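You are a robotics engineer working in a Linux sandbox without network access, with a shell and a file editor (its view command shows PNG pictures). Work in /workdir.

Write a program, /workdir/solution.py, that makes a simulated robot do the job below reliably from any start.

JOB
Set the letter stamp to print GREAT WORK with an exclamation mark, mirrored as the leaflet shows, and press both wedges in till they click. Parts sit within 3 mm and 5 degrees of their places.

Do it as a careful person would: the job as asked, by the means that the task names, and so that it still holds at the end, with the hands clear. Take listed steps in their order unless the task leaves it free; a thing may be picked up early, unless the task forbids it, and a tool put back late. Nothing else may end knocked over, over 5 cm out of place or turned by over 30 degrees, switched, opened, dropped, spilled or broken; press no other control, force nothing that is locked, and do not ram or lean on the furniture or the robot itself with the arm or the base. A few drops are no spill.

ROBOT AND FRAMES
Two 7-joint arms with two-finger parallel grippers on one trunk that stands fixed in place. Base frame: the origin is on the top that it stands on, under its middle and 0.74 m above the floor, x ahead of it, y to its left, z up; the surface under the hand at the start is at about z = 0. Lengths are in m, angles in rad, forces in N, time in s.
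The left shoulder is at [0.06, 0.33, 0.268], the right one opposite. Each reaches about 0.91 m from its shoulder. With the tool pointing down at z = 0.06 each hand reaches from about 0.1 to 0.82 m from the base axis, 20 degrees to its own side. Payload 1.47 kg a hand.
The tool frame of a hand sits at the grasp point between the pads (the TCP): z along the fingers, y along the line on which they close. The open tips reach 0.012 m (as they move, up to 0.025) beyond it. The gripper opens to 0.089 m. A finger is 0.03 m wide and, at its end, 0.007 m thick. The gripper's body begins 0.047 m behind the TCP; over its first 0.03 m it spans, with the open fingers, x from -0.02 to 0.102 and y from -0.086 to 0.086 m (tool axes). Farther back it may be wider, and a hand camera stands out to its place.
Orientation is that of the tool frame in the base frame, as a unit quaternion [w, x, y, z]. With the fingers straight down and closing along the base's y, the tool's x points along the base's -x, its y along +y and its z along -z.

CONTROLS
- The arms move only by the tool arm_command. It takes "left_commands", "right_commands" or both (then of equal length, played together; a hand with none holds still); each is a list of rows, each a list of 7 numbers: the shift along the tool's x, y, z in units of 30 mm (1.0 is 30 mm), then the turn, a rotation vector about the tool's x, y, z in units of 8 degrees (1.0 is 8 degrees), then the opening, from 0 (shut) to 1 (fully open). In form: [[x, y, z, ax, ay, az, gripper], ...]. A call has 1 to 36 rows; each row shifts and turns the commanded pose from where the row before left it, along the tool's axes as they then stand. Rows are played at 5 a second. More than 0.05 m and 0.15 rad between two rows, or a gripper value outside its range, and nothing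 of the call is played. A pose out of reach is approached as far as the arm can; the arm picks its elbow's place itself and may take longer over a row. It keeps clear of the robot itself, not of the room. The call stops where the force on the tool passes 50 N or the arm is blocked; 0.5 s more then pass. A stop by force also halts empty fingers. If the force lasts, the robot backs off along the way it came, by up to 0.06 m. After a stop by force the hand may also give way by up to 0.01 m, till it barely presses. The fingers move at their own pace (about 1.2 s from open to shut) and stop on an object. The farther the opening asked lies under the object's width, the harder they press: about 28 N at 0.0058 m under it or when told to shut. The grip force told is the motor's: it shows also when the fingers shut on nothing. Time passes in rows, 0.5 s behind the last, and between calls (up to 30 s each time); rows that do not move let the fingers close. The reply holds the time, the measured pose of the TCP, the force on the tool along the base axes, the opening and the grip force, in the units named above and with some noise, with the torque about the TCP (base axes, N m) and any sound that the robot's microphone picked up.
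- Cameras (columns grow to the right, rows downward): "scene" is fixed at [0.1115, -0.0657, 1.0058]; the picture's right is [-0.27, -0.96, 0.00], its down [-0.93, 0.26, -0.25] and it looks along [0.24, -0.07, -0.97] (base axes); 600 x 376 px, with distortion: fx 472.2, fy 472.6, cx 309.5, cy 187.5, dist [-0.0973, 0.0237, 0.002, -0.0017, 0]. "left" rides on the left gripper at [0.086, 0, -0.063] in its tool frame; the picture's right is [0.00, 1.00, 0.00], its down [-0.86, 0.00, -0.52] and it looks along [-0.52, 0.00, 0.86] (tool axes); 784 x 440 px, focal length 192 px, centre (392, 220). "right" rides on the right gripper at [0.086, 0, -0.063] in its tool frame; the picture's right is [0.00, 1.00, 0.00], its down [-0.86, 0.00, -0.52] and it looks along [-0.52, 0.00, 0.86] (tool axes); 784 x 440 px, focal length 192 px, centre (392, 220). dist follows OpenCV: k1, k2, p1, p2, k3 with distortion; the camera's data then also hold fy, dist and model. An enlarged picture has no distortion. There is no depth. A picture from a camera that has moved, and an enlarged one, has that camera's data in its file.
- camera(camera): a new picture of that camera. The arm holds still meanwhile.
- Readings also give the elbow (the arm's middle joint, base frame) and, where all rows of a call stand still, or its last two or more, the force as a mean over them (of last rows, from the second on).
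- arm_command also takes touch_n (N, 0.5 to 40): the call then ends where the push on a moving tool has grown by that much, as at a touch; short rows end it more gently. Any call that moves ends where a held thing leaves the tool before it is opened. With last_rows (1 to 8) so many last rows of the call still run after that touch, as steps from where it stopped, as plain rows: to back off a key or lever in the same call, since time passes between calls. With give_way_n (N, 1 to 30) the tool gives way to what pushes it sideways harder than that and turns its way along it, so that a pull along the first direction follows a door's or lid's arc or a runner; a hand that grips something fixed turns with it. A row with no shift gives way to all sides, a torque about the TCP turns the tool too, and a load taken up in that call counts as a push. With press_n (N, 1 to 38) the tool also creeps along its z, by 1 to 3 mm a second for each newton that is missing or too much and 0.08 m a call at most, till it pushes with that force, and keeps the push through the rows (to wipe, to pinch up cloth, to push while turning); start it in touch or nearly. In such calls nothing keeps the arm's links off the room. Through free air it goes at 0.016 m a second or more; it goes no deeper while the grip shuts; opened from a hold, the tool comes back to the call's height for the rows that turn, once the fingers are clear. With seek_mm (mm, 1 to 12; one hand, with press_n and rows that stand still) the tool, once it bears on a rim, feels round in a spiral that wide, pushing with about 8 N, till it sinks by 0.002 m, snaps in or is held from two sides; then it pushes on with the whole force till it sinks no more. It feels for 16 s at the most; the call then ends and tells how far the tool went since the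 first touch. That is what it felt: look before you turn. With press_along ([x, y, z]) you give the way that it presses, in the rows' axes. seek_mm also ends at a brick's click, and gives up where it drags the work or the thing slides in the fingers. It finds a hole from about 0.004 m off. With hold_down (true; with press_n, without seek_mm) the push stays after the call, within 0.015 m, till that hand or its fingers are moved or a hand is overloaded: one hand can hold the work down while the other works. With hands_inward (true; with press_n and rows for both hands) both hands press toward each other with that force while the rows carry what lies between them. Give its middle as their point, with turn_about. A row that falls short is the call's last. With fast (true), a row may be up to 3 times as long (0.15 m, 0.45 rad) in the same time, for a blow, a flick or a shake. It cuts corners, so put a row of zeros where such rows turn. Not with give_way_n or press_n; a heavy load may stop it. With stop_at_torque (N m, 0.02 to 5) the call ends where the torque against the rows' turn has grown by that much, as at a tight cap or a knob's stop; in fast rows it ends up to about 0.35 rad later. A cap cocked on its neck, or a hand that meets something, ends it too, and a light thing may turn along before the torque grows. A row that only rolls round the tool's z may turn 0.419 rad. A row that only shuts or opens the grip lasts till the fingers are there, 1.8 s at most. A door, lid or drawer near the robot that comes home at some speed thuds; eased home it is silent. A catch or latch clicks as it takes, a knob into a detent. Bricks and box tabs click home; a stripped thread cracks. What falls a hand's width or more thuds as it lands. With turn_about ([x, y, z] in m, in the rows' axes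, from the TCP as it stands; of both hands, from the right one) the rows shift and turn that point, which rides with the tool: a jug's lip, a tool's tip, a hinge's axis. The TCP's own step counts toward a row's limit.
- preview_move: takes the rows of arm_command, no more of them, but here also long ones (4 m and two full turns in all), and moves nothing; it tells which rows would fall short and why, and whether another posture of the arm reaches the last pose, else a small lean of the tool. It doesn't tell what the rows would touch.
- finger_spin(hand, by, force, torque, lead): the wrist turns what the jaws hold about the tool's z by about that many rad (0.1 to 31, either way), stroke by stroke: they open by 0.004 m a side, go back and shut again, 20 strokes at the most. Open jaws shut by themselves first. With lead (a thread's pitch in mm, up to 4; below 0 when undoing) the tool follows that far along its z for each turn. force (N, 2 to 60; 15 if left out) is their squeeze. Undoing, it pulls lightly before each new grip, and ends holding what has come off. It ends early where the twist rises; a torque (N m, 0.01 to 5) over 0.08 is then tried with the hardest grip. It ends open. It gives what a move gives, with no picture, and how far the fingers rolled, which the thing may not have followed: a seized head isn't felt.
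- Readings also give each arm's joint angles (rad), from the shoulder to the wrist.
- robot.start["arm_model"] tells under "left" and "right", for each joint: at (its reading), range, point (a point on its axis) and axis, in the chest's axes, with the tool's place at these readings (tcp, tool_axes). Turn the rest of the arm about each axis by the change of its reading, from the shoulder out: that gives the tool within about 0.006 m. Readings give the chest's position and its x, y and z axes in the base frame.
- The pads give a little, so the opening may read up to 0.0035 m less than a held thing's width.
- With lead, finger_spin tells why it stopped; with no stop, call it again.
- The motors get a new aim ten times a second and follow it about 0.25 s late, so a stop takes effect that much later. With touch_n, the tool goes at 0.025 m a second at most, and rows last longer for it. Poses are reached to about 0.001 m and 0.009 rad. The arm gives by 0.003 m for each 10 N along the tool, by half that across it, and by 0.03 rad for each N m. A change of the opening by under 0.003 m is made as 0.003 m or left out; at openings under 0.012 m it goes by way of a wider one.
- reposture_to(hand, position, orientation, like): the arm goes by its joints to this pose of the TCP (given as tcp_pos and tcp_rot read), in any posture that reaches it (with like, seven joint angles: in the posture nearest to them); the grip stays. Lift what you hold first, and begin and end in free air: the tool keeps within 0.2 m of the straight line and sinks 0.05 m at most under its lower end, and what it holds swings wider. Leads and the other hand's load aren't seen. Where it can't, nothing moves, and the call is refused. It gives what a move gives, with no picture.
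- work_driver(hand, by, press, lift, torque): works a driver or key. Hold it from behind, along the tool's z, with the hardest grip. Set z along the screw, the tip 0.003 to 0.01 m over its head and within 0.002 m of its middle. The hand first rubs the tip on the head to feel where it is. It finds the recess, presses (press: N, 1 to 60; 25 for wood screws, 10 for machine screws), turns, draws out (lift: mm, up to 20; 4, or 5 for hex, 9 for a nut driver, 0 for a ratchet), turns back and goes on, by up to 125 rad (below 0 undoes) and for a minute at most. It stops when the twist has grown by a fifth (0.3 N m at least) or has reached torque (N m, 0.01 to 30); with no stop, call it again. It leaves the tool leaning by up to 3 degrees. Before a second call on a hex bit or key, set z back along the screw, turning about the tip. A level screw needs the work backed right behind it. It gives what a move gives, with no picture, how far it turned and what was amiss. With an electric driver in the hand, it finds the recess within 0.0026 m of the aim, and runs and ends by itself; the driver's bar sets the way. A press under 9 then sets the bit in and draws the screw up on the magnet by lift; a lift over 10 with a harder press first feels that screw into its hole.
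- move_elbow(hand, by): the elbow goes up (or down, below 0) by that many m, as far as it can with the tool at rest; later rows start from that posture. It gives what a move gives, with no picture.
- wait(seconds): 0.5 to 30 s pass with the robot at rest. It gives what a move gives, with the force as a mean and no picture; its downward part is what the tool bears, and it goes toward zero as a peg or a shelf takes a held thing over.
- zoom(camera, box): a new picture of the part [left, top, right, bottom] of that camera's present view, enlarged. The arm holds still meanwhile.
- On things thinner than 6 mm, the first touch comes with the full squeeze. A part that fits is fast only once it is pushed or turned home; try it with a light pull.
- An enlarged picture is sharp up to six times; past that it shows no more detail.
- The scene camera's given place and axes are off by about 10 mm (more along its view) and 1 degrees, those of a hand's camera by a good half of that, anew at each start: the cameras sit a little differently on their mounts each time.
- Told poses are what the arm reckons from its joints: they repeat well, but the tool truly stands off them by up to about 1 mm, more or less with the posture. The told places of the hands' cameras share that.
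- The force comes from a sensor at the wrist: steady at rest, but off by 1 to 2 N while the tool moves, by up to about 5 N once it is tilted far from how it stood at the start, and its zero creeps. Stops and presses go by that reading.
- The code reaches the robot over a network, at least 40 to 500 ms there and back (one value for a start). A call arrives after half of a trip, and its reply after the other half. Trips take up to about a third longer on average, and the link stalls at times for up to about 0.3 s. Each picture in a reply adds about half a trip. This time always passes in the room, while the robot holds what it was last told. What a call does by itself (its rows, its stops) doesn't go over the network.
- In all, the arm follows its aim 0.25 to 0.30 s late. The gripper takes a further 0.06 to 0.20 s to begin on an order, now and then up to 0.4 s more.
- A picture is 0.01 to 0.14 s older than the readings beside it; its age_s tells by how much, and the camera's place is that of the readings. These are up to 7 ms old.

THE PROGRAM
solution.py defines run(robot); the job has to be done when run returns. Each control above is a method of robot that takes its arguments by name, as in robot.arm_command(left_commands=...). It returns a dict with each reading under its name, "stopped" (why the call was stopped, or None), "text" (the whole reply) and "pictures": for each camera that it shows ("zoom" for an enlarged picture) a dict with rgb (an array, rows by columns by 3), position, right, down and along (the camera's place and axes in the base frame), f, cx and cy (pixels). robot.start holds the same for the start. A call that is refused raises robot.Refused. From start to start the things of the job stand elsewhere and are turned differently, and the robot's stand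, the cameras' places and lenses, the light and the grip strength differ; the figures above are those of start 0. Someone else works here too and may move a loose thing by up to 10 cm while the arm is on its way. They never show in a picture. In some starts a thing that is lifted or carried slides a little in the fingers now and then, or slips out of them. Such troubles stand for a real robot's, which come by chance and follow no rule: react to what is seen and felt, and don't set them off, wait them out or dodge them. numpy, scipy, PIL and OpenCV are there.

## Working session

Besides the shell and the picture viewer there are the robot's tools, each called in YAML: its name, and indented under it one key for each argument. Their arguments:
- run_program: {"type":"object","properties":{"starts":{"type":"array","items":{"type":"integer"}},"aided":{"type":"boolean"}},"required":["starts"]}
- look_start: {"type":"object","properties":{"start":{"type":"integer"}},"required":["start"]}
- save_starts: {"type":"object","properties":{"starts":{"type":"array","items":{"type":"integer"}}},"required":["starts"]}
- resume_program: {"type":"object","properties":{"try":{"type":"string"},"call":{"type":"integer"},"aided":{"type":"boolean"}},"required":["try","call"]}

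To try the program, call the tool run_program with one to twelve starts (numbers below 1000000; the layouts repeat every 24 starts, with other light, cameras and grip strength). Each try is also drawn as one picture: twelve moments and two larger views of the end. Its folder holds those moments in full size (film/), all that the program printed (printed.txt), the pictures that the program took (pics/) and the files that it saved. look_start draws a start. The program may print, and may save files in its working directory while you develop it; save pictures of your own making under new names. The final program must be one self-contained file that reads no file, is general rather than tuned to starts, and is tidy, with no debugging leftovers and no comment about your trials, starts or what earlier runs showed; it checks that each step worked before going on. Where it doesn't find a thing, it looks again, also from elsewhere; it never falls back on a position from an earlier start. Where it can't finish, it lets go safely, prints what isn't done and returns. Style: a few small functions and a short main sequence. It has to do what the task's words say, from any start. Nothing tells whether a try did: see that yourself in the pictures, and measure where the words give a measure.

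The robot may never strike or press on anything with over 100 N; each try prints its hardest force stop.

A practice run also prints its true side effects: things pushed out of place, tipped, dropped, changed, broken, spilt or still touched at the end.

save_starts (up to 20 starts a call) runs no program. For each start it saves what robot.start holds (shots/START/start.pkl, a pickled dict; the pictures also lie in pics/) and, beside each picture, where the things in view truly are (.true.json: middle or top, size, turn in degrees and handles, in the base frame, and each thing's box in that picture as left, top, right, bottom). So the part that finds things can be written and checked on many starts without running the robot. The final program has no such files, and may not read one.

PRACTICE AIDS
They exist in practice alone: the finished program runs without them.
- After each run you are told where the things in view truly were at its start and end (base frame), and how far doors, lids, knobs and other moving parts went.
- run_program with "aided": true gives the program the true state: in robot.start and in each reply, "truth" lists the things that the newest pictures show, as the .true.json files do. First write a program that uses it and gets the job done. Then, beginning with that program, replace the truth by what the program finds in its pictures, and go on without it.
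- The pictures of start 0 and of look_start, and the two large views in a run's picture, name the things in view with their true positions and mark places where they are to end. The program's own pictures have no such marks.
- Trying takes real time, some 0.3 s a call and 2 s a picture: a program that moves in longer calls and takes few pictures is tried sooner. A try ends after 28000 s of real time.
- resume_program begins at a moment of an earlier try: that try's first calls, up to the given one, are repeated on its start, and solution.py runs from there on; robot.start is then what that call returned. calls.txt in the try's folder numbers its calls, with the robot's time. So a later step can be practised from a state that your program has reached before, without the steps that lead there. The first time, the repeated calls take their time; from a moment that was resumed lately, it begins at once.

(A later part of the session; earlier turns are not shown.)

```bash
cd /workdir && cat src/h_handle.py 2>/dev/null | head -420; ls src
```

```text
# ---------------------------------------------------------------------------------------- handling

THINNEST = 7                      # fingers that shut farther than this are empty


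def look_again(bench, part):
    """See from above the grip how the part lies now; None if it isn't there."""
    if part.kind != 'bar':
        kinds, rests = (['wedge'], WEDGE_RESTS) if part.kind == 'wedge' else (GLYPHS, UPRIGHT)
        return recognise([bench.eye.look(part.place, 4)], part.place, kinds, rests, expected=part)
    view = bench.eye.look(part.place, 1.7)
    shifts = apply(pose(yaw=yaw_of(part.pose)), list(product(range(-6, 7, 3), range(-24, 25, 8), [0])))
    bar, support = best_fit(part, pose(*shifts.T) @ part.pose, [view], (4, 4, 0, 3, 0, 0), bench.frame_boxes(),
                            (5, 3, 2.5, 1.2, 0.7))
    return along_bar(bar, view, ON_TABLE)[0] if support > 0.3 else None


def approach(bench, part, grips):
    """Go to above the best grip that can be reached and has not failed before; gives it, or None."""
    arm, bad = bench.arm, np.reshape(bench.bad_grips, (-1, 5))
    grips = [grip for grip in grips if (np.abs(grip.stop - bad).max(1) > 10).all()]
    if not grips:
        return None
    stops, widths, costs, _ = map(np.array, zip(*grips))
    balls = np.r_[hand_balls(widths.max() + PLAY), hand_balls(widths.min() / 2)]
    choice = plan(arm, stops, costs, rise_over(part), balls, bench.boxes(but=part))
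    if choice is None:
        return None
    arm.opening = widths[choice[0]] + PLAY
    if not arm.move(*choice[1][:-1]):
        bench.bad_grips.append(choice[1][-1])
        raise Trouble(f'the way to the {part.kind} was blocked')
    return grips[choice[0]]


def take(bench, part, stop, widths):
    """Go down to the stop, grip the part, which is between so and so wide, and lift it."""
    arm, opening = bench.arm, bench.arm.opening
    if arm.move(raised(stop, rise_over(part) - 18), speed=CARRY) and arm.move(stop, speed=SLOW, touch_n=8):
        arm.grip(0)
        if widths[0] < arm.width < widths[1]:
            bench.held = part.moved(inv(arm.tool)).squared()
            carry(bench, raised(stop, HOVER))
            return
        arm.grip(opening)
    arm.move(raised(stop, rise_over(part)), speed=CARRY)
    bench.bad_grips.append(stop)
    raise Trouble(f'the fingers did not get hold of the {part.kind}')


def pick(bench, part, grips):
    """Lift a part off the table with one of the grips, after a close look; False if none can be reached."""
    grip = approach(bench, part, grips)
    if grip is None:
        return False
    seen = look_again(bench, part)
    bench.loose.remove(part)
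    if seen is None:
        bench.bad_grips.append(grip.stop)
        raise Trouble(f'the {part.kind} is not where it was')
    seen = seen.turned_like(part.pose)
    distance, angle = apart(part.pose, seen.pose)
    if seen.kind != part.kind or distance > 6 or angle > 8:
        bench.loose.append(seen)
        raise Trouble(f'the {part.kind} lies otherwise than expected')
    take(bench, seen, stop_of(seen.pose @ inv(part.pose) @ tool_pose(grip.stop)), grip.width + np.array([-5.5, 5.5]))
    if part.kind == 'bar' and (bench.arm.width < 15.1) != (grip.width < 15.1):
        bench.held.pose = bench.held.pose @ pose(roll=90)
        raise Trouble('the bar lies on another side than expected')
    return True


def carry(bench, *stops, speed=CARRY, **options):
    """Move with the held part; False if it was stopped by a touch."""
    arrived = bench.arm.move(*stops, speed=speed, **options)
    if not arrived:
        bench.arm.grip(0)
    if bench.arm.width < THINNEST:
        bench.dropped, bench.held = bench.held.kind, None
        raise Trouble(f'the {bench.dropped} slipped out')
    return arrived


def check_hold(bench):
    """See how the part sits in the fingers, where it may have slid."""
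    held, is_bar, fits = bench.held, bench.held.kind == 'bar', []
    view = bench.eye.look(apply(bench.arm.tool, [held.place])[0], 1.5 if is_bar else 4)
    slides = [pose(x, 0, z, pitch=turn) for x, z, turn in product((0, -4, 4), (0, 4, 8, -4), (0, -6, 6, -14, 14))]
    for tried in (slides[:1], slides):
        starts = [view.tool @ pose(*held.place) @ slide @ pose(*-held.place) @ held.pose for slide in tried]
        seen, support = best_fit(held, starts, [view], IN_HAND, (), (3, 2, 1.2, 0.7), view.tool)
        fits.append(along_bar(seen, view, IN_HAND, view.tool) if is_bar else (seen, support))
        seen, support = max(fits, key=itemgetter(1))
        if support > 0.6:
            break
    if support > 0.35:
        bench.held = seen.moved(inv(view.tool))
    distance, angle = apart(held.pose, bench.held.pose)
    if is_bar and (distance > 12 or angle > 6):
        raise Trouble('the bar sits off its middle in the fingers')


def let_go(bench, play):
    """Open the fingers and lift them off the part; gives the part as it is left."""
    arm, part = bench.arm, bench.held.moved(bench.arm.tool)
    arm.grip(arm.width + 2 + play)
    bench.held = None
    arm.move(raised(arm.aim, rise_over(part)), speed=CARRY)
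    return part


def free_spots(bench):
    """Places on the table with room around them that the hand can reach from any side."""
    spots = np.array(list(product(range(180, 480, 30), np.arange(*bench.area[:, 1] + (90, -50), 30), [15])))
    reach = flat_distance(spots, SHOULDER)
    room = clearance(spots[:, None], 0, bench.boxes()) * ((reach > 340) & (reach < 620))
    return spots[room >= min(46, room.max() - 10)]


def put_down(bench):
    """Stand the held part on a free spot, as upright as the grip allows; gives it as it is left."""
    arm, held, boxes = bench.arm, bench.held, bench.boxes()
    moves = np.array([pose(*spot[:2], 0, yaw) for spot in free_spots(bench) for yaw in range(-180, 180, 30)])
    way = sum(flat_distance(place_of(moves), end) for end in (arm.aim, bench.frame.place))
    goals, costs, spares = [], [], []
    for stance, pitch, height, spare in landings(held):
        tool = tool_pose([0, 0, height + max(0.5 - spare, 0), 0, pitch])
        tool[:2, 3] = -place_of(tool @ held.pose)[:2]
        stops = stop_of(moves @ tool)
        merit = 60 * stance + 20 * can_go_on(arm, held.moved(tool), moves, boxes) + 30 * min(spare, 0)
        goals += list(stops)
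        costs += list(way / 60 + abs(stops[:, 3] - arm.aim[3]) / 90 - merit)
        spares += [max(spare - 0.5, 0)] * len(stops)
    choice = plan(arm, goals, np.array(costs), HOVER + 10, np.r_[hand_balls(arm.width + PLAY), load_balls(held)], boxes)
    if choice is None or not carry(bench, *choice[1][:-1]):
        raise Trouble(f'the {held.kind} could not be taken to a free place')
    goal, spare = choice[1][-1], min(spares[choice[0]], 45)
    carry(bench, raised(goal, 14), speed=2 * SLOW)
    carry(bench, raised(goal, -spare), speed=2 * CREEP, touch_n=4)
    return let_go(bench, PLAY).settled()


def fetch(bench, part):
    """Take a part that lies awkwardly to a free spot, and stand it up if that can be done; False if out of reach."""
    if not isinstance(part, Stray) and pick(bench, part, fetching_grips(part)):
        bench.loose.append(put_down(bench))
        return True
    grip = approach(bench, part, rough_grips(part, yaw_of(bench.frame.pose)))
    if grip:
        bench.loose.remove(part)
        take(bench, part, grip.stop, (THINNEST, 42))
        bench.dropped = put_down(bench).kind
    return grip is not None


def make_room(bench, part):
    """Take away the nearest neighbour of a part that the fingers can't get at."""
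    gaps = {other: gap_between(part, other) for other in bench.loose if other is not part}
    if not any(fetch(bench, other) for other in sorted(gaps, key=gaps.get) if gaps[other] < 45):
        bench.loose.remove(part)
        bench.bad_grips.clear()
        raise Trouble(f'the {part.kind} is out of reach')


def check_frame(bench):
    """See where the frame stands now."""
    view = bench.eye.look(bench.frame.place, 1.6)
    hidden = [*bench.seated_boxes(1.5), bench.held.moved(view.tool).box(2)]
    frame, support = best_fit(bench.frame, [bench.frame.pose], [view], FRAME_SPREAD, hidden)
    if support < 0.3:
        raise FrameMoved('the frame is not where it was')
    bench.frame = frame


def stop_at(bench, slot, x, y, z, yaw=0):
    """The stop that holds the part this far off its place in the frame."""
    return stop_of(bench.frame.pose @ slot.pose @ pose(x, y, z, yaw) @ inv(bench.held.pose))


def above_place(bench, slot):
    return (inv(bench.frame.pose @ slot.pose) @ bench.arm.tool @ bench.held.pose)[2, 3]


def lower_block(bench, slot, attempt):
    """Feel for the rim, move over against the bar, go down into the line and along it to the place.

    Each further attempt goes down farther along the line, in case the block before stands in the way.
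    """
    def stops(*path):
        return [stop_at(bench, slot, gap, y * np.sign(slot.place[1]), z + error) for y, z in path]

    room = slot.place[0] + (POCKET[0] - slot.size[0]) / 2
    gap, error, rim = 0 if slot.kind == 'wedge' else -min(2.5 + 4 * attempt, room - 2), 0, RIM - FLOOR
    if not carry(bench, *stops((2, 32), (2, rim + 4)), speed=SLOW, touch_n=6):
        return False
    if not carry(bench, *stops((2, rim - 4)), speed=CREEP, touch_n=4):
        error = above_place(bench, slot) - rim - 0.6
        carry(bench, *stops((2, rim + 1.8), (-1, rim + 1.8)), speed=2 * CREEP)
    carry(bench, *stops((-1, rim - 4), (0, 1.5), (0, 0.8)), speed=2 * CREEP, touch_n=8)
    height = above_place(bench, slot)
    if height - error > (7 if slot.kind == 'wedge' else 3):
        return False
    if gap:
        carry(bench, stop_at(bench, slot, 0, 0, height), speed=CREEP, touch_n=5)
    return True


def lower_bar(bench, slot):
    """Straight down, and on past a mere scrape; an end that bears on the rim is felt into its notch."""
    arm = bench.arm
    carry(bench, stop_at(bench, slot, 0, 0, 14), speed=SLOW, touch_n=5)
    carry(bench, stop_at(bench, slot, 0, 0, 0.8), speed=CREEP, touch_n=5)
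    for feel in (False, True) * 3:
        height = above_place(bench, slot)
        if height < 2.5:
            break
        if not feel:
            carry(bench, raised(arm.aim, 0.8 - height), speed=CREEP, touch_n=5)
            continue
        arm.play([[0] * 7] * 2, press_n=8, seek_mm=3)
        arm.aim = stop_of(arm.tool)
        if above_place(bench, slot) > height - 1:
            break
    return above_place(bench, slot) < 2.5


def set_in_frame(bench, slot):
    """Carry the held part to its place, lower it in and let go."""
    arm, held = bench.arm, bench.held
    turns = (0, 180) if held.kind == 'bar' else (0,)
    if held.pose[2, 2] > 0:
        held.pose = held.pose @ pose(roll=180)
    balls, boxes = np.r_[hand_balls(arm.width), load_balls(held)], [*bench.fixed_boxes(), *bench.loose_boxes(1.5)]
    choice = plan(arm, [stop_at(bench, slot, 0, 0, 0, turn) for turn in turns], 0, HOVER - FLOOR, balls, boxes)
    if choice is None or not carry(bench, *choice[1][:-1]):
        raise Trouble(f'the {held.kind} could not be taken to the frame')
    held.pose = held.pose @ pose(yaw=turns[choice[0]])
    for attempt in range(4):
        check_frame(bench)
        check_hold(bench)
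        if lower_bar(bench, slot) if held.kind == 'bar' else lower_block(bench, slot, attempt):
            let_go(bench, 6)
            return
        carry(bench, raised(arm.aim, HOVER - FLOOR - above_place(bench, slot)), speed=SLOW)
    raise Trouble(f'the {held.kind} does not go into its place')


def is_in_place(bench, slot):
    """Whether a picture shows the part within 3 mm and 5 degrees of its place."""
    due = slot.moved(bench.frame.pose)
    view = bench.eye.look(due.place, 1.6 if slot.kind == 'bar' else 4)
    seen, support = best_fit(due, due.pose @ pose(np.array([0, -2, 2])), [view], IN_FRAME)
    distance, angle = apart(due.pose, seen.pose)
    return support > (0.3 if slot.kind == 'bar' else 0.25) and distance < 3 and angle < 5


def check_seat(bench, slot):
    """Make sure that the part sits in its place; in doubt, see first whether the frame has shifted."""
    viewpoint = bench.arm.aim
    if not is_in_place(bench, slot):
        bench.go_home()
        bench.find_frame()
        if not (bench.go([viewpoint]) and is_in_place(bench, slot)):
            raise Trouble(f'the {slot.kind} does not sit in its place')


def press_wedge(bench, slot, clicks):
    """Press on the wedge with the shut fingertips, harder and harder, till one more click has been heard."""
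    arm, wedge = bench.arm, slot.moved(bench.frame.pose)
    yaw = arm.aim[3] + wrap(yaw_of(wedge.pose) - arm.aim[3], 180)
    shift = -np.cos(np.radians(yaw - yaw_of(wedge.pose))) * (FINGER / 2 - 4)
    top = grip_stop(wedge, yaw, 0, shift, FLOOR + slot.size[2])
    arm.grip(0)
    arm.move(raised(top, 12), speed=CARRY)
    for depth in (4, 9, 13, 16, 19, 22):
        if not arm.move(raised(top, -depth), speed=2 * CREEP) or arm.clicks > clicks:
            break
    arm.move(raised(top, HOVER), speed=2 * SLOW)
    return arm.clicks > clicks


def place(bench, slot):
    """One step toward having the part in its place; True once it is there."""
    part = bench.find(slot.kind)
    bench.go_home()
    if isinstance(part, Stray) or not pick(bench, part, setting_grips(part)):
        if not fetch(bench, part):
            make_room(bench, part)
        return False
    set_in_frame(bench, slot)
    check_seat(bench, slot)
    return True


def set_aside(bench):
    """Free the hand: on a free spot if it gets to one, else on whatever lies below it."""
    try:
        bench.loose.append(put_down(bench))
    except Trouble:
        if bench.held:
            bench.arm.move(raised(bench.arm.aim, TIPS - bench.arm.aim[2]), speed=SLOW, touch_n=4)
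            let_go(bench, PLAY)


def install(bench, slot):
    """Find the part for this place and set it there.  A step that fails is begun anew, at times from a new survey."""
    for attempt in range(1, 32):
        try:
            if attempt % 8 == 0:
                bench.start_over()
            if place(bench, slot):
                bench.seated.append(slot)
                bench.bad_grips.clear()
                return
        except Trouble as trouble:
            print(f'Trying again: {trouble}.')
            if bench.held:
                set_aside(bench)
            if isinstance(trouble, FrameMoved):
                bench.start_over()
    raise Trouble(f'the {slot.kind} could not be set')


def run(robot):
    bench = Bench(robot)
    try:
        park_left_arm(robot)
        bench.arm.move(raised(bench.arm.aim, max(360 - bench.arm.aim[2], 0)))
        bench.find_frame()
        bench.mark_out()
        while bench.wanted:
            slot, clicks = bench.wanted[0], bench.arm.clicks
            install(bench, slot)
            if slot.kind == 'wedge' and not any(press_wedge(bench, slot, clicks) for _ in range(3)):
                print('Not done: a wedge is in its place but did not click.')
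            bench.wanted.remove(slot)
    except (Trouble, robot.Refused) as trouble:
        print(f'Stopped: {trouble}. Not set: {", ".join(slot.kind for slot in bench.wanted)}.')
        if bench.held:
            set_aside(bench)
    bench.go_home()
a_geometry.py
b_kit.py
c_arm.py
d_vision.py
e_parts.py
f_plan.py
g_bench.py
h_handle.py
x_collect.py
x_debug.py
x_drop.py
x_inject.py
x_near.py
x_shift.py
```

run_program:
  starts: [107,108,110,111,112,113,114,115,116,117,118,119]

```text
start 107: the program ran to its end; ended at 968 s after 581 calls; force stops 0; side effects: none; picture: runs/025_start107/film.png
truly, at the start (base frame, m): line bar middle [0.451, -0.213, 0.007], turned -93.0 degrees; letter g block middle [0.202, -0.448, 0.014], turned -138.0 degrees; letter r block middle [0.427, -0.439, 0.014], turned 154.0 degrees; letter e block middle [0.17, -0.193, 0.014], turned -97.0 degrees; letter a block middle [0.312, -0.079, 0.014], turned 99.0 degrees; letter t block middle [0.249, -0.144, 0.014], turned -86.0 degrees; letter w block middle [0.333, -0.558, 0.014], turned 165.0 degrees; letter o block middle [0.36, -0.071, 0.014], turned 76.0 degrees; letter r block middle [0.261, -0.442, 0.014], turned 82.0 degrees; letter k block middle [0.244, -0.197, 0.014], turned 34.0 degrees; exclamation mark block middle [0.295, -0.486, 0.014], turned -101.0 degrees; locking wedge middle [0.423, -0.039, 0.007], turned -99.0 degrees; locking wedge middle [0.318, -0.441, 0.007], turned 123.0 degrees; letter stamp leaflet middle [0.599, -0.162, 0.133], turned -91.0 degrees; wooden grip middle [0.445, 0.155, 0.048], turned -90.0 degrees; letter frame middle [0.335, -0.26, 0.012], turned -90.0 degrees
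truly, at the end (base frame, m): line bar middle [0.335, -0.26, 0.019], turned -90.0 degrees; letter g block middle [0.356, -0.311, 0.026], turned -90.0 degrees; letter r block middle [0.314, -0.26, 0.026], turned -90.0 degrees; letter e block middle [0.356, -0.268, 0.026], turned -90.0 degrees; letter a block middle [0.356, -0.245, 0.026], turned -90.0 degrees; letter t block middle [0.356, -0.222, 0.026], turned -90.0 degrees; letter w block middle [0.314, -0.308, 0.026], turned -90.0 degrees; letter o block middle [0.314, -0.282, 0.026], turned -90.0 degrees; letter r block middle [0.356, -0.288, 0.026], turned -90.0 degrees; letter k block middle [0.314, -0.238, 0.026], turned -90.0 degrees; exclamation mark block middle [0.315, -0.219, 0.026], turned -90.0 degrees; locking wedge middle [0.314, -0.205, 0.024], turned 90.0 degrees; locking wedge middle [0.356, -0.205, 0.024], turned 90.0 degrees; letter frame middle [0.335, -0.26, 0.012], turned -90.0 degrees; letter stamp leaflet middle [0.599, -0.162, 0.133], turned -91.0 degrees; wooden grip middle [0.445, 0.155, 0.048], turned -90.0 degrees
Trying again: the wedge does not go into its place.
Trying again: the wedge lies otherwise than expected.
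Trying again: the wedge does not go into its place.
Trying again: the wedge does not go into its place.

start 108: the program ran to its end; ended at 1481 s after 1008 calls; force stops 0; side effects: none; picture: runs/025_start108/film.png
truly, at the start (base frame, m): line bar middle [0.397, -0.181, 0.007], turned 60.0 degrees; letter g block middle [0.292, -0.201, 0.014], turned -169.0 degrees; letter r block middle [0.36, 0.031, 0.014], turned 44.0 degrees; letter e block middle [0.095, -0.08, 0.014], turned -50.0 degrees; letter a block middle [0.169, -0.305, 0.014], turned 20.0 degrees; letter t block middle [0.404, 0.176, 0.014], turned -39.0 degrees; letter w block middle [0.125, 0.173, 0.014], turned 26.0 degrees; letter o block middle [0.297, 0.095, 0.014], turned 137.0 degrees; letter r block middle [0.1, -0.142, 0.014], turned 77.0 degrees; letter k block middle [0.157, -0.161, 0.014], turned 119.0 degrees; exclamation mark block middle [0.147, -0.045, 0.014], turned 73.0 degrees; locking wedge middle [0.239, 0.086, 0.007], turned -116.0 degrees; locking wedge middle [0.32, -0.265, 0.007], turned 62.0 degrees; letter stamp leaflet middle [0.566, -0.077, 0.133], turned -90.0 degrees; letter frame middle [0.285, -0.06, 0.012], turned -90.0 degrees
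truly, at the end (base frame, m): line bar middle [0.285, -0.059, 0.019], turned -90.0 degrees; letter g block middle [0.306, -0.11, 0.026], turned -90.0 degrees; letter r block middle [0.305, -0.087, 0.026], turned -90.0 degrees; letter e block middle [0.306, -0.067, 0.026], turned -90.0 degrees; letter a block middle [0.305, -0.044, 0.026], turned -90.0 degrees; letter t block middle [0.306, -0.021, 0.026], turned -90.0 degrees; letter w block middle [0.18, 0.124, 0.012], turned 30.0 degrees; letter o block middle [0.297, 0.095, 0.014], turned 137.0 degrees; letter r block middle [0.1, -0.142, 0.014], turned 77.0 degrees; letter k block middle [0.157, -0.161, 0.014], turned 119.0 degrees; exclamation mark block middle [0.147, -0.045, 0.014], turned 73.0 degrees; locking wedge middle [0.239, 0.086, 0.007], turned -116.0 degrees; locking wedge middle [0.32, -0.265, 0.007], turned 62.0 degrees; letter frame middle [0.285, -0.06, 0.012], turned -90.0 degrees; letter stamp leaflet middle [0.566, -0.077, 0.133], turned -90.0 degrees; roller frame middle [0.29, 0.58, 0.068], turned -90.0 degrees
Trying again: the W slipped out.
Stopped: the W could not be set. Not set: W, O, R, K, !, wedge, wedge.

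start 110: the program ran to its end; ended at 734 s after 444 calls; force stops 0; side effects: none; picture: runs/025_start110/film.png
truly, at the start (base frame, m): line bar middle [0.36, -0.332, 0.007], turned -54.0 degrees; letter g block middle [0.388, 0.044, 0.014], turned -14.0 degrees; letter r block middle [0.429, -0.018, 0.014], turned 41.0 degrees; letter e block middle [0.213, -0.071, 0.014], turned -61.0 degrees; letter a block middle [0.168, -0.1, 0.014], turned 80.0 degrees; letter t block middle [0.299, 0.052, 0.014], turned -131.0 degrees; letter w block middle [0.485, -0.062, 0.014], turned 21.0 degrees; letter o block middle [0.442, 0.053, 0.014], turned 97.0 degrees; letter r block middle [0.136, -0.23, 0.014], turned -173.0 degrees; letter k block middle [0.492, -0.389, 0.014], turned 142.0 degrees; exclamation mark block middle [0.385, 0.101, 0.014], turned -84.0 degrees; locking wedge middle [0.314, 0.132, 0.007], turned 24.0 degrees; locking wedge middle [0.217, -0.252, 0.007], turned -38.0 degrees; letter stamp leaflet middle [0.623, -0.112, 0.133], turned -90.0 degrees; letter frame middle [0.335, -0.11, 0.012], turned -90.0 degrees; wooden grip middle [0.445, 0.305, 0.048], turned -90.0 degrees
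truly, at the end (base frame, m): line bar middle [0.335, -0.11, 0.019], turned -90.0 degrees; letter g block middle [0.355, -0.159, 0.026], turned -90.0 degrees; letter r block middle [0.355, -0.137, 0.026], turned -90.0 degrees; letter e block middle [0.355, -0.117, 0.026], turned -90.0 degrees; letter a block middle [0.356, -0.095, 0.026], turned -90.0 degrees; letter t block middle [0.355, -0.073, 0.026], turned -90.0 degrees; letter w block middle [0.314, -0.158, 0.026], turned -90.0 degrees; letter o block middle [0.314, -0.133, 0.026], turned -91.0 degrees; letter r block middle [0.314, -0.109, 0.026], turned -90.0 degrees; letter k block middle [0.314, -0.088, 0.026], turned -90.0 degrees; exclamation mark block middle [0.314, -0.069, 0.026], turned -90.0 degrees; locking wedge middle [0.314, -0.054, 0.024], turned 90.0 degrees; locking wedge middle [0.355, -0.054, 0.024], turned 90.0 degrees; letter frame middle [0.335, -0.11, 0.012], turned -90.0 degrees; letter stamp leaflet middle [0.623, -0.112, 0.133], turned -90.0 degrees
Trying again: the A slipped out.

start 111: the program ran to its end; ended at 614 s after 425 calls; force stops 0; side effects: none; picture: runs/025_start111/film.png
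truly, at the start (base frame, m): line bar middle [0.386, -0.125, 0.007], turned -66.0 degrees; letter g block middle [0.233, -0.325, 0.014], turned 119.0 degrees; letter r block middle [0.308, -0.236, 0.014], turned -8.0 degrees; letter e block middle [0.048, -0.205, 0.014], turned -80.0 degrees; letter a block middle [0.185, 0.19, 0.014], turned 157.0 degrees; letter t block middle [0.116, 0.128, 0.014], turned 127.0 degrees; letter w block middle [0.274, 0.109, 0.014], turned 25.0 degrees; letter o block middle [0.186, 0.028, 0.014], turned 102.0 degrees; letter r block middle [0.331, -0.303, 0.014], turned -82.0 degrees; letter k block middle [0.152, -0.05, 0.014], turned -49.0 degrees; exclamation mark block middle [0.102, -0.131, 0.014], turned -79.0 degrees; locking wedge middle [0.163, -0.123, 0.007], turned -11.0 degrees; locking wedge middle [0.276, -0.39, 0.007], turned 125.0 degrees; letter stamp leaflet middle [0.556, -0.04, 0.133], turned -88.0 degrees; letter frame middle [0.285, -0.06, 0.012], turned -90.0 degrees; wooden grip middle [0.395, 0.355, 0.048], turned -90.0 degrees
truly, at the end (base frame, m): line bar middle [0.286, -0.06, 0.019], turned 90.0 degrees; letter g block middle [0.306, -0.11, 0.026], turned -90.0 degrees; letter r block middle [0.306, -0.087, 0.026], turned -90.0 degrees; letter e block middle [0.306, -0.067, 0.026], turned -90.0 degrees; letter a block middle [0.306, -0.045, 0.026], turned -90.0 degrees; letter t block middle [0.306, -0.022, 0.026], turned -90.0 degrees; letter w block middle [0.265, -0.107, 0.026], turned -90.0 degrees; letter o block middle [0.265, -0.081, 0.026], turned 90.0 degrees; letter r block middle [0.265, -0.059, 0.026], turned -90.0 degrees; letter k block middle [0.265, -0.038, 0.026], turned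 -90.0 degrees; exclamation mark block middle [0.264, -0.019, 0.026], turned -90.0 degrees; locking wedge middle [0.306, -0.005, 0.024], turned 90.0 degrees; locking wedge middle [0.265, -0.005, 0.024], turned -90.0 degrees; letter frame middle [0.285, -0.06, 0.012], turned -90.0 degrees; letter stamp leaflet middle [0.556, -0.04, 0.133], turned -88.0 degrees; roller frame middle [0.29, 0.58, 0.068], turned -90.0 degrees
Trying again: the wedge slipped out.

start 112: the program ran to its end; ended at 768 s after 429 calls; force stops 0; side effects: none; picture: runs/025_start112/film.png
truly, at the start (base frame, m): line bar middle [0.453, -0.035, 0.007], turned 60.0 degrees; letter g block middle [0.471, -0.242, 0.014], turned -95.0 degrees; letter r block middle [0.369, 0.141, 0.014], turned 63.0 degrees; letter e block middle [0.38, -0.424, 0.014], turned 29.0 degrees; letter a block middle [0.464, -0.186, 0.014], turned -171.0 degrees; letter t block middle [0.218, -0.091, 0.014], turned -6.0 degrees; letter w block middle [0.346, -0.348, 0.014], turned 166.0 degrees; letter o block middle [0.361, -0.291, 0.014], turned 88.0 degrees; letter r block middle [0.573, -0.4, 0.014], turned -12.0 degrees; letter k block middle [0.168, -0.287, 0.014], turned 145.0 degrees; exclamation mark block middle [0.225, -0.236, 0.014], turned -160.0 degrees; locking wedge middle [0.251, -0.01, 0.007], turned 104.0 degrees; locking wedge middle [0.424, -0.261, 0.007], turned 14.0 degrees; letter frame middle [0.335, -0.11, 0.012], turned -90.0 degrees; letter stamp leaflet middle [0.609, -0.11, 0.133], turned -90.0 degrees
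truly, at the end (base frame, m): line bar middle [0.335, -0.11, 0.019], turned 90.0 degrees; letter g block middle [0.355, -0.16, 0.026], turned -90.0 degrees; letter r block middle [0.355, -0.137, 0.026], turned -90.0 degrees; letter e block middle [0.355, -0.117, 0.026], turned -90.0 degrees; letter a block middle [0.355, -0.095, 0.026], turned -90.0 degrees; letter t block middle [0.355, -0.072, 0.026], turned -90.0 degrees; letter w block middle [0.314, -0.159, 0.026], turned -91.0 degrees; letter o block middle [0.314, -0.133, 0.026], turned 89.0 degrees; letter r block middle [0.314, -0.111, 0.026], turned -91.0 degrees; letter k block middle [0.314, -0.089, 0.026], turned -90.0 degrees; exclamation mark block middle [0.314, -0.071, 0.026], turned -90.0 degrees; locking wedge middle [0.355, -0.054, 0.024], turned 90.0 degrees; locking wedge middle [0.314, -0.055, 0.024], turned 90.0 degrees; letter frame middle [0.335, -0.11, 0.012], turned -90.0 degrees; letter stamp leaflet middle [0.609, -0.11, 0.133], turned -90.0 degrees; roller frame middle [0.34, 0.53, 0.068], turned -90.0 degrees
Trying again: the bar lies otherwise than expected.
Trying again: the R lies otherwise than expected.

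start 113: the program ran to its end; ended at 690 s after 472 calls; force stops 0; side effects: none; picture: runs/025_start113/film.png
truly, at the start (base frame, m): line bar middle [0.452, -0.174, 0.007], turned 82.0 degrees; letter g block middle [0.514, -0.42, 0.014], turned 155.0 degrees; letter r block middle [0.133, -0.046, 0.014], turned -41.0 degrees; letter e block middle [0.452, -0.069, 0.014], turned 41.0 degrees; letter a block middle [0.193, -0.024, 0.014], turned 74.0 degrees; letter t block middle [0.242, -0.069, 0.014], turned -128.0 degrees; letter w block middle [0.366, -0.323, 0.014], turned 24.0 degrees; letter o block middle [0.3, 0.097, 0.014], turned -60.0 degrees; letter r block middle [0.493, -0.337, 0.014], turned -89.0 degrees; letter k block middle [0.212, -0.136, 0.014], turned 48.0 degrees; exclamation mark block middle [0.258, -0.239, 0.014], turned 112.0 degrees; locking wedge middle [0.412, 0.222, 0.007], turned -142.0 degrees; locking wedge middle [0.2, -0.21, 0.007], turned -29.0 degrees; letter stamp leaflet middle [0.615, -0.094, 0.133], turned -92.0 degrees; letter frame middle [0.335, -0.11, 0.012], turned -90.0 degrees; wooden grip middle [0.445, 0.305, 0.048], turned -90.0 degrees
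truly, at the end (base frame, m): line bar middle [0.335, -0.11, 0.019], turned -90.0 degrees; letter g block middle [0.356, -0.16, 0.026], turned -90.0 degrees; letter r block middle [0.356, -0.138, 0.026], turned -90.0 degrees; letter e block middle [0.356, -0.118, 0.026], turned -90.0 degrees; letter a block middle [0.356, -0.096, 0.026], turned -90.0 degrees; letter t block middle [0.355, -0.073, 0.026], turned -90.0 degrees; letter w block middle [0.314, -0.158, 0.026], turned -90.0 degrees; letter o block middle [0.314, -0.133, 0.026], turned -91.0 degrees; letter r block middle [0.314, -0.11, 0.026], turned -90.0 degrees; letter k block middle [0.314, -0.089, 0.026], turned -90.0 degrees; exclamation mark block middle [0.315, -0.07, 0.026], turned -90.0 degrees; locking wedge middle [0.314, -0.055, 0.024], turned 90.0 degrees; locking wedge middle [0.356, -0.055, 0.024], turned 90.0 degrees; letter frame middle [0.335, -0.11, 0.012], turned -90.0 degrees; letter stamp leaflet middle [0.615, -0.094, 0.133], turned -92.0 degrees; roller frame middle [0.34, 0.53, 0.068], turned -90.0 degrees
Trying again: the G slipped out.
Trying again: the fingers did not get hold of the G.
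Trying again: the A slipped out.

start 114: the program ran to its end; ended at 646 s after 435 calls; force stops 0; side effects: none; picture: runs/025_start114/film.png
truly, at the start (base frame, m): line bar middle [0.443, -0.26, 0.007], turned 101.0 degrees; letter g block middle [0.305, -0.402, 0.014], turned -5.0 degrees; letter r block middle [0.389, 0.103, 0.014], turned 113.0 degrees; letter e block middle [0.237, -0.041, 0.014], turned 14.0 degrees; letter a block middle [0.256, 0.071, 0.014], turned -70.0 degrees; letter t block middle [0.164, -0.046, 0.014], turned 87.0 degrees; letter w block middle [0.217, -0.268, 0.014], turned 148.0 degrees; letter o block middle [0.464, -0.048, 0.014], turned 168.0 degrees; letter r block middle [0.36, -0.408, 0.014], turned 4.0 degrees; letter k block middle [0.213, -0.09, 0.014], turned 30.0 degrees; exclamation mark block middle [0.327, 0.122, 0.014], turned 89.0 degrees; locking wedge middle [0.208, -0.2, 0.007], turned 174.0 degrees; locking wedge middle [0.211, -0.139, 0.007], turned 33.0 degrees; letter stamp leaflet middle [0.609, -0.11, 0.133], turned -90.0 degrees; letter frame middle [0.335, -0.11, 0.012], turned -90.0 degrees; wooden grip middle [0.445, 0.305, 0.048], turned -90.0 degrees
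truly, at the end (base frame, m): line bar middle [0.335, -0.11, 0.019], turned 90.0 degrees; letter g block middle [0.356, -0.161, 0.026], turned -90.0 degrees; letter r block middle [0.355, -0.138, 0.026], turned -90.0 degrees; letter e block middle [0.356, -0.117, 0.026], turned -90.0 degrees; letter a block middle [0.356, -0.096, 0.026], turned -90.0 degrees; letter t block middle [0.356, -0.073, 0.026], turned -90.0 degrees; letter w block middle [0.314, -0.159, 0.026], turned -90.0 degrees; letter o block middle [0.314, -0.133, 0.026], turned 90.0 degrees; letter r block middle [0.314, -0.111, 0.026], turned -90.0 degrees; letter k block middle [0.314, -0.089, 0.026], turned -90.0 degrees; exclamation mark block middle [0.314, -0.07, 0.026], turned -90.0 degrees; locking wedge middle [0.314, -0.055, 0.024], turned 90.0 degrees; locking wedge middle [0.356, -0.055, 0.024], turned 90.0 degrees; letter frame middle [0.335, -0.11, 0.012], turned -90.0 degrees; letter stamp leaflet middle [0.609, -0.11, 0.133], turned -90.0 degrees; roller frame middle [0.34, 0.53, 0.068], turned -90.0 degrees
Trying again: the fingers did not get hold of the R.

start 115: the program ran to its end; ended at 674 s after 401 calls; force stops 0; side effects: none; picture: runs/025_start115/film.png
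truly, at the start (base frame, m): line bar middle [0.462, -0.056, 0.007], turned 72.0 degrees; letter r block middle [0.231, 0.02, 0.014], turned -91.0 degrees; letter e block middle [0.268, -0.31, 0.014], turned 108.0 degrees; letter a block middle [0.439, 0.157, 0.014], turned -21.0 degrees; letter t block middle [0.369, 0.034, 0.014], turned -68.0 degrees; letter w block middle [0.43, -0.174, 0.014], turned -151.0 degrees; letter o block middle [0.181, 0.004, 0.014], turned -129.0 degrees; letter r block middle [0.202, -0.045, 0.014], turned -97.0 degrees; letter k block middle [0.483, -0.253, 0.014], turned 171.0 degrees; exclamation mark block middle [0.23, -0.123, 0.014], turned 114.0 degrees; locking wedge middle [0.415, 0.073, 0.007], turned -149.0 degrees; locking wedge middle [0.415, -0.247, 0.007], turned -21.0 degrees; letter stamp leaflet middle [0.611, -0.146, 0.133], turned -89.0 degrees; letter frame middle [0.335, -0.11, 0.012], turned -90.0 degrees; wooden grip middle [0.445, 0.305, 0.048], turned -90.0 degrees; yellow ink roller middle [0.37, 0.305, 0.01], turned -90.0 degrees
truly, at the end (base frame, m): line bar middle [0.335, -0.11, 0.019], turned 90.0 degrees; letter g block middle [0.356, -0.16, 0.026], turned -89.0 degrees; letter r block middle [0.314, -0.11, 0.026], turned -90.0 degrees; letter e block middle [0.356, -0.118, 0.026], turned -89.0 degrees; letter a block middle [0.355, -0.096, 0.026], turned -89.0 degrees; letter t block middle [0.356, -0.074, 0.026], turned -89.0 degrees; letter w block middle [0.314, -0.159, 0.026], turned -90.0 degrees; letter o block middle [0.314, -0.132, 0.026], turned -91.0 degrees; letter r block middle [0.356, -0.138, 0.026], turned -89.0 degrees; letter k block middle [0.314, -0.087, 0.026], turned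 -90.0 degrees; exclamation mark block middle [0.314, -0.069, 0.026], turned -90.0 degrees; locking wedge middle [0.314, -0.054, 0.024], turned 90.0 degrees; locking wedge middle [0.356, -0.054, 0.024], turned 88.0 degrees; letter frame middle [0.335, -0.11, 0.012], turned -90.0 degrees; letter stamp leaflet middle [0.611, -0.146, 0.133], turned -89.0 degrees; roller frame middle [0.34, 0.53, 0.068], turned -90.0 degrees

start 116: the program ran to its end; ended at 4947 s after 3104 calls; force stops 0; side effects: none; picture: runs/025_start116/film.png
truly, at the start (base frame, m): line bar middle [0.403, -0.017, 0.007], turned -101.0 degrees; letter g block middle [0.335, -0.265, 0.014], turned -10.0 degrees; letter r block middle [0.395, -0.118, 0.014], turned 78.0 degrees; letter e block middle [0.183, -0.024, 0.014], turned 102.0 degrees; letter a block middle [0.384, 0.151, 0.014], turned 36.0 degrees; letter t block middle [0.122, 0.096, 0.014], turned 143.0 degrees; letter w block middle [0.366, -0.19, 0.014], turned -20.0 degrees; letter o block middle [0.22, 0.142, 0.014], turned -101.0 degrees; letter r block middle [0.157, -0.12, 0.014], turned -166.0 degrees; letter k block middle [0.165, -0.241, 0.014], turned 121.0 degrees; exclamation mark block middle [0.179, 0.059, 0.014], turned 162.0 degrees; locking wedge middle [0.309, 0.208, 0.007], turned 82.0 degrees; locking wedge middle [0.222, -0.221, 0.007], turned -1.0 degrees; letter stamp leaflet middle [0.556, -0.085, 0.133], turned -94.0 degrees; letter frame middle [0.285, -0.06, 0.012], turned -90.0 degrees; wooden grip middle [0.395, 0.355, 0.048], turned -90.0 degrees
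truly, at the end (base frame, m): line bar middle [0.35, -0.042, 0.026], turned -22.0 degrees; letter g block middle [0.335, -0.265, 0.014], turned -10.0 degrees; letter r block middle [0.395, -0.118, 0.014], turned 78.0 degrees; letter e block middle [0.183, -0.024, 0.014], turned 102.0 degrees; letter a block middle [0.384, 0.151, 0.014], turned 36.0 degrees; letter t block middle [0.122, 0.096, 0.014], turned 143.0 degrees; letter w block middle [0.366, -0.19, 0.014], turned -20.0 degrees; letter o block middle [0.22, 0.142, 0.014], turned -101.0 degrees; letter r block middle [0.157, -0.12, 0.014], turned -166.0 degrees; letter k block middle [0.165, -0.241, 0.014], turned 121.0 degrees; exclamation mark block middle [0.179, 0.059, 0.014], turned 162.0 degrees; locking wedge middle [0.309, 0.208, 0.007], turned 82.0 degrees; locking wedge middle [0.222, -0.221, 0.007], turned -1.0 degrees; letter frame middle [0.285, -0.06, 0.012], turned -90.0 degrees; letter stamp leaflet middle [0.556, -0.085, 0.133], turned -94.0 degrees; roller frame middle [0.29, 0.58, 0.068], turned -90.0 degrees
Trying again: the bar slipped out.
Trying again: no bar was found.
Trying again: no bar was found.
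Trying again: no bar was found.
Trying again: no bar was found.
Trying again: no bar was found.
Trying again: no bar was found.
Trying again: no bar was found.
Trying again: no bar was found.
Trying again: no bar was found.
Trying again: no bar was found.
Trying again: no bar was found.
Trying again: no bar was found.
Trying again: no bar was found.
Trying again: no bar was found.
Trying again: no bar was found.
Trying again: no bar was found.
Trying again: no bar was found.
Trying again: no bar was found.
Trying again: no bar was found.
Trying again: no bar was found.
Trying again: no bar was found.
Trying again: no bar was found.
Trying again: no bar was found.
Trying again: no bar was found.
Trying again: no bar was found.
Trying again: no bar was found.
Trying again: no bar was found.
Trying again: no bar was found.
Trying again: no bar was found.
Trying again: no bar was found.
Stopped: the bar could not be set. Not set: bar, G, R, E, A, T, W, O, R, K, !, wedge, wedge.

start 117: the program ran to its end; ended at 690 s after 399 calls; force stops 0; side effects: none; picture: runs/025_start117/film.png
truly, at the start (base frame, m): line bar middle [0.145, -0.066, 0.007], turned 44.0 degrees; letter g block middle [0.181, -0.16, 0.014], turned 7.0 degrees; letter r block middle [0.459, -0.168, 0.014], turned 36.0 degrees; letter e block middle [0.208, -0.249, 0.014], turned -16.0 degrees; letter a block middle [0.465, 0.03, 0.014], turned -19.0 degrees; letter t block middle [0.279, 0.119, 0.014], turned -91.0 degrees; letter w block middle [0.344, -0.398, 0.014], turned -157.0 degrees; letter o block middle [0.414, 0.117, 0.014], turned 59.0 degrees; letter r block middle [0.235, -0.125, 0.014], turned 115.0 degrees; letter k block middle [0.424, -0.257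, 0.014], turned -93.0 degrees; exclamation mark block middle [0.241, -0.056, 0.014], turned -29.0 degrees; locking wedge middle [0.234, 0.092, 0.007], turned -170.0 degrees; locking wedge middle [0.267, -0.403, 0.007], turned -84.0 degrees; letter stamp leaflet middle [0.621, -0.074, 0.133], turned -90.0 degrees; letter frame middle [0.335, -0.11, 0.012], turned -90.0 degrees; wooden grip middle [0.445, 0.305, 0.048], turned -90.0 degrees
truly, at the end (base frame, m): line bar middle [0.335, -0.11, 0.019], turned 90.0 degrees; letter g block middle [0.356, -0.16, 0.026], turned -90.0 degrees; letter r block middle [0.314, -0.11, 0.026], turned -90.0 degrees; letter e block middle [0.356, -0.118, 0.026], turned -90.0 degrees; letter a block middle [0.356, -0.096, 0.026], turned -90.0 degrees; letter t block middle [0.356, -0.072, 0.026], turned -91.0 degrees; letter w block middle [0.314, -0.158, 0.026], turned -90.0 degrees; letter o block middle [0.314, -0.133, 0.026], turned -90.0 degrees; letter r block middle [0.355, -0.138, 0.026], turned -90.0 degrees; letter k block middle [0.314, -0.088, 0.026], turned -90.0 degrees; exclamation mark block middle [0.314, -0.069, 0.026], turned -89.0 degrees; locking wedge middle [0.355, -0.054, 0.024], turned 89.0 degrees; locking wedge middle [0.314, -0.054, 0.024], turned 91.0 degrees; letter frame middle [0.335, -0.11, 0.012], turned -90.0 degrees; letter stamp leaflet middle [0.621, -0.074, 0.133], turned -90.0 degrees; roller frame middle [0.34, 0.53, 0.068], turned -90.0 degrees

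start 118: the program ran to its end; ended at 677 s after 442 calls; force stops 0; side effects: none; picture: runs/025_start118/film.png
truly, at the start (base frame, m): line bar middle [0.474, -0.023, 0.007], turned -80.0 degrees; letter g block middle [0.425, -0.365, 0.014], turned 142.0 degrees; letter r block middle [0.219, 0.054, 0.014], turned 177.0 degrees; letter e block middle [0.345, -0.402, 0.014], turned 149.0 degrees; letter a block middle [0.446, 0.147, 0.014], turned 180.0 degrees; letter t block middle [0.363, 0.092, 0.014], turned 51.0 degrees; letter w block middle [0.219, -0.021, 0.014], turned -17.0 degrees; letter o block middle [0.324, 0.174, 0.014], turned 77.0 degrees; letter r block middle [0.212, -0.275, 0.014], turned -173.0 degrees; letter k block middle [0.234, -0.143, 0.014], turned 2.0 degrees; exclamation mark block middle [0.323, 0.117, 0.014], turned 176.0 degrees; locking wedge middle [0.249, -0.198, 0.007], turned -7.0 degrees; locking wedge middle [0.433, -0.257, 0.007], turned -80.0 degrees; letter stamp leaflet middle [0.609, -0.11, 0.133], turned -90.0 degrees; letter frame middle [0.335, -0.11, 0.012], turned -90.0 degrees; wooden grip middle [0.445, 0.305, 0.048], turned -90.0 degrees
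truly, at the end (base frame, m): line bar middle [0.335, -0.11, 0.019], turned 90.0 degrees; letter g block middle [0.356, -0.159, 0.026], turned -90.0 degrees; letter r block middle [0.355, -0.137, 0.026], turned -90.0 degrees; letter e block middle [0.356, -0.116, 0.026], turned -90.0 degrees; letter a block middle [0.356, -0.095, 0.026], turned -90.0 degrees; letter t block middle [0.356, -0.072, 0.026], turned -90.0 degrees; letter w block middle [0.314, -0.159, 0.026], turned -90.0 degrees; letter o block middle [0.314, -0.133, 0.026], turned 90.0 degrees; letter r block middle [0.314, -0.11, 0.026], turned -90.0 degrees; letter k block middle [0.315, -0.088, 0.026], turned -90.0 degrees; exclamation mark block middle [0.314, -0.069, 0.026], turned -90.0 degrees; locking wedge middle [0.356, -0.055, 0.024], turned 90.0 degrees; locking wedge middle [0.314, -0.055, 0.024], turned 90.0 degrees; letter frame middle [0.335, -0.11, 0.012], turned -90.0 degrees; letter stamp leaflet middle [0.609, -0.11, 0.133], turned -90.0 degrees; roller frame middle [0.34, 0.53, 0.068], turned -90.0 degrees

start 119: the program ran to its end; ended at 703 s after 444 calls; force stops 0; side effects: none; picture: runs/025_start119/film.png
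truly, at the start (base frame, m): line bar middle [0.45, -0.334, 0.007], turned -124.0 degrees; letter g block middle [0.421, -0.446, 0.014], turned 134.0 degrees; letter r block middle [0.459, -0.24, 0.014], turned -13.0 degrees; letter e block middle [0.376, -0.451, 0.014], turned -89.0 degrees; letter a block middle [0.215, -0.38, 0.014], turned 110.0 degrees; letter t block middle [0.421, 0.065, 0.014], turned -88.0 degrees; letter w block middle [0.416, -0.093, 0.014], turned 133.0 degrees; letter o block middle [0.359, -0.102, 0.014], turned 78.0 degrees; letter r block middle [0.441, -0.559, 0.014], turned -78.0 degrees; letter k block middle [0.478, -0.469, 0.014], turned -81.0 degrees; exclamation mark block middle [0.278, -0.1, 0.014], turned -28.0 degrees; locking wedge middle [0.372, 0.019, 0.007], turned 13.0 degrees; locking wedge middle [0.194, -0.299, 0.007], turned 50.0 degrees; letter frame middle [0.335, -0.26, 0.012], turned -90.0 degrees; wooden grip middle [0.445, 0.155, 0.048], turned -90.0 degrees; letter stamp leaflet middle [0.614, -0.241, 0.133], turned -89.0 degrees
truly, at the end (base frame, m): line bar middle [0.335, -0.26, 0.019], turned 90.0 degrees; letter g block middle [0.356, -0.31, 0.026], turned -90.0 degrees; letter r block middle [0.356, -0.287, 0.026], turned -90.0 degrees; letter e block middle [0.356, -0.267, 0.026], turned -90.0 degrees; letter a block middle [0.355, -0.245, 0.026], turned -90.0 degrees; letter t block middle [0.356, -0.223, 0.026], turned -90.0 degrees; letter w block middle [0.314, -0.308, 0.026], turned -90.0 degrees; letter o block middle [0.314, -0.282, 0.026], turned -90.0 degrees; letter r block middle [0.314, -0.26, 0.026], turned -89.0 degrees; letter k block middle [0.314, -0.238, 0.026], turned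 -90.0 degrees; exclamation mark block middle [0.314, -0.219, 0.026], turned -90.0 degrees; locking wedge middle [0.314, -0.205, 0.024], turned 90.0 degrees; locking wedge middle [0.356, -0.205, 0.024], turned -90.0 degrees; letter frame middle [0.335, -0.26, 0.012], turned -90.0 degrees; letter stamp leaflet middle [0.614, -0.241, 0.133], turned -89.0 degrees; wooden grip middle [0.445, 0.155, 0.048], turned -90.0 degrees
Trying again: the fingers did not get hold of the R.
Trying again: the wedge slipped out.
Trying again: the wedge lies otherwise than expected.
```

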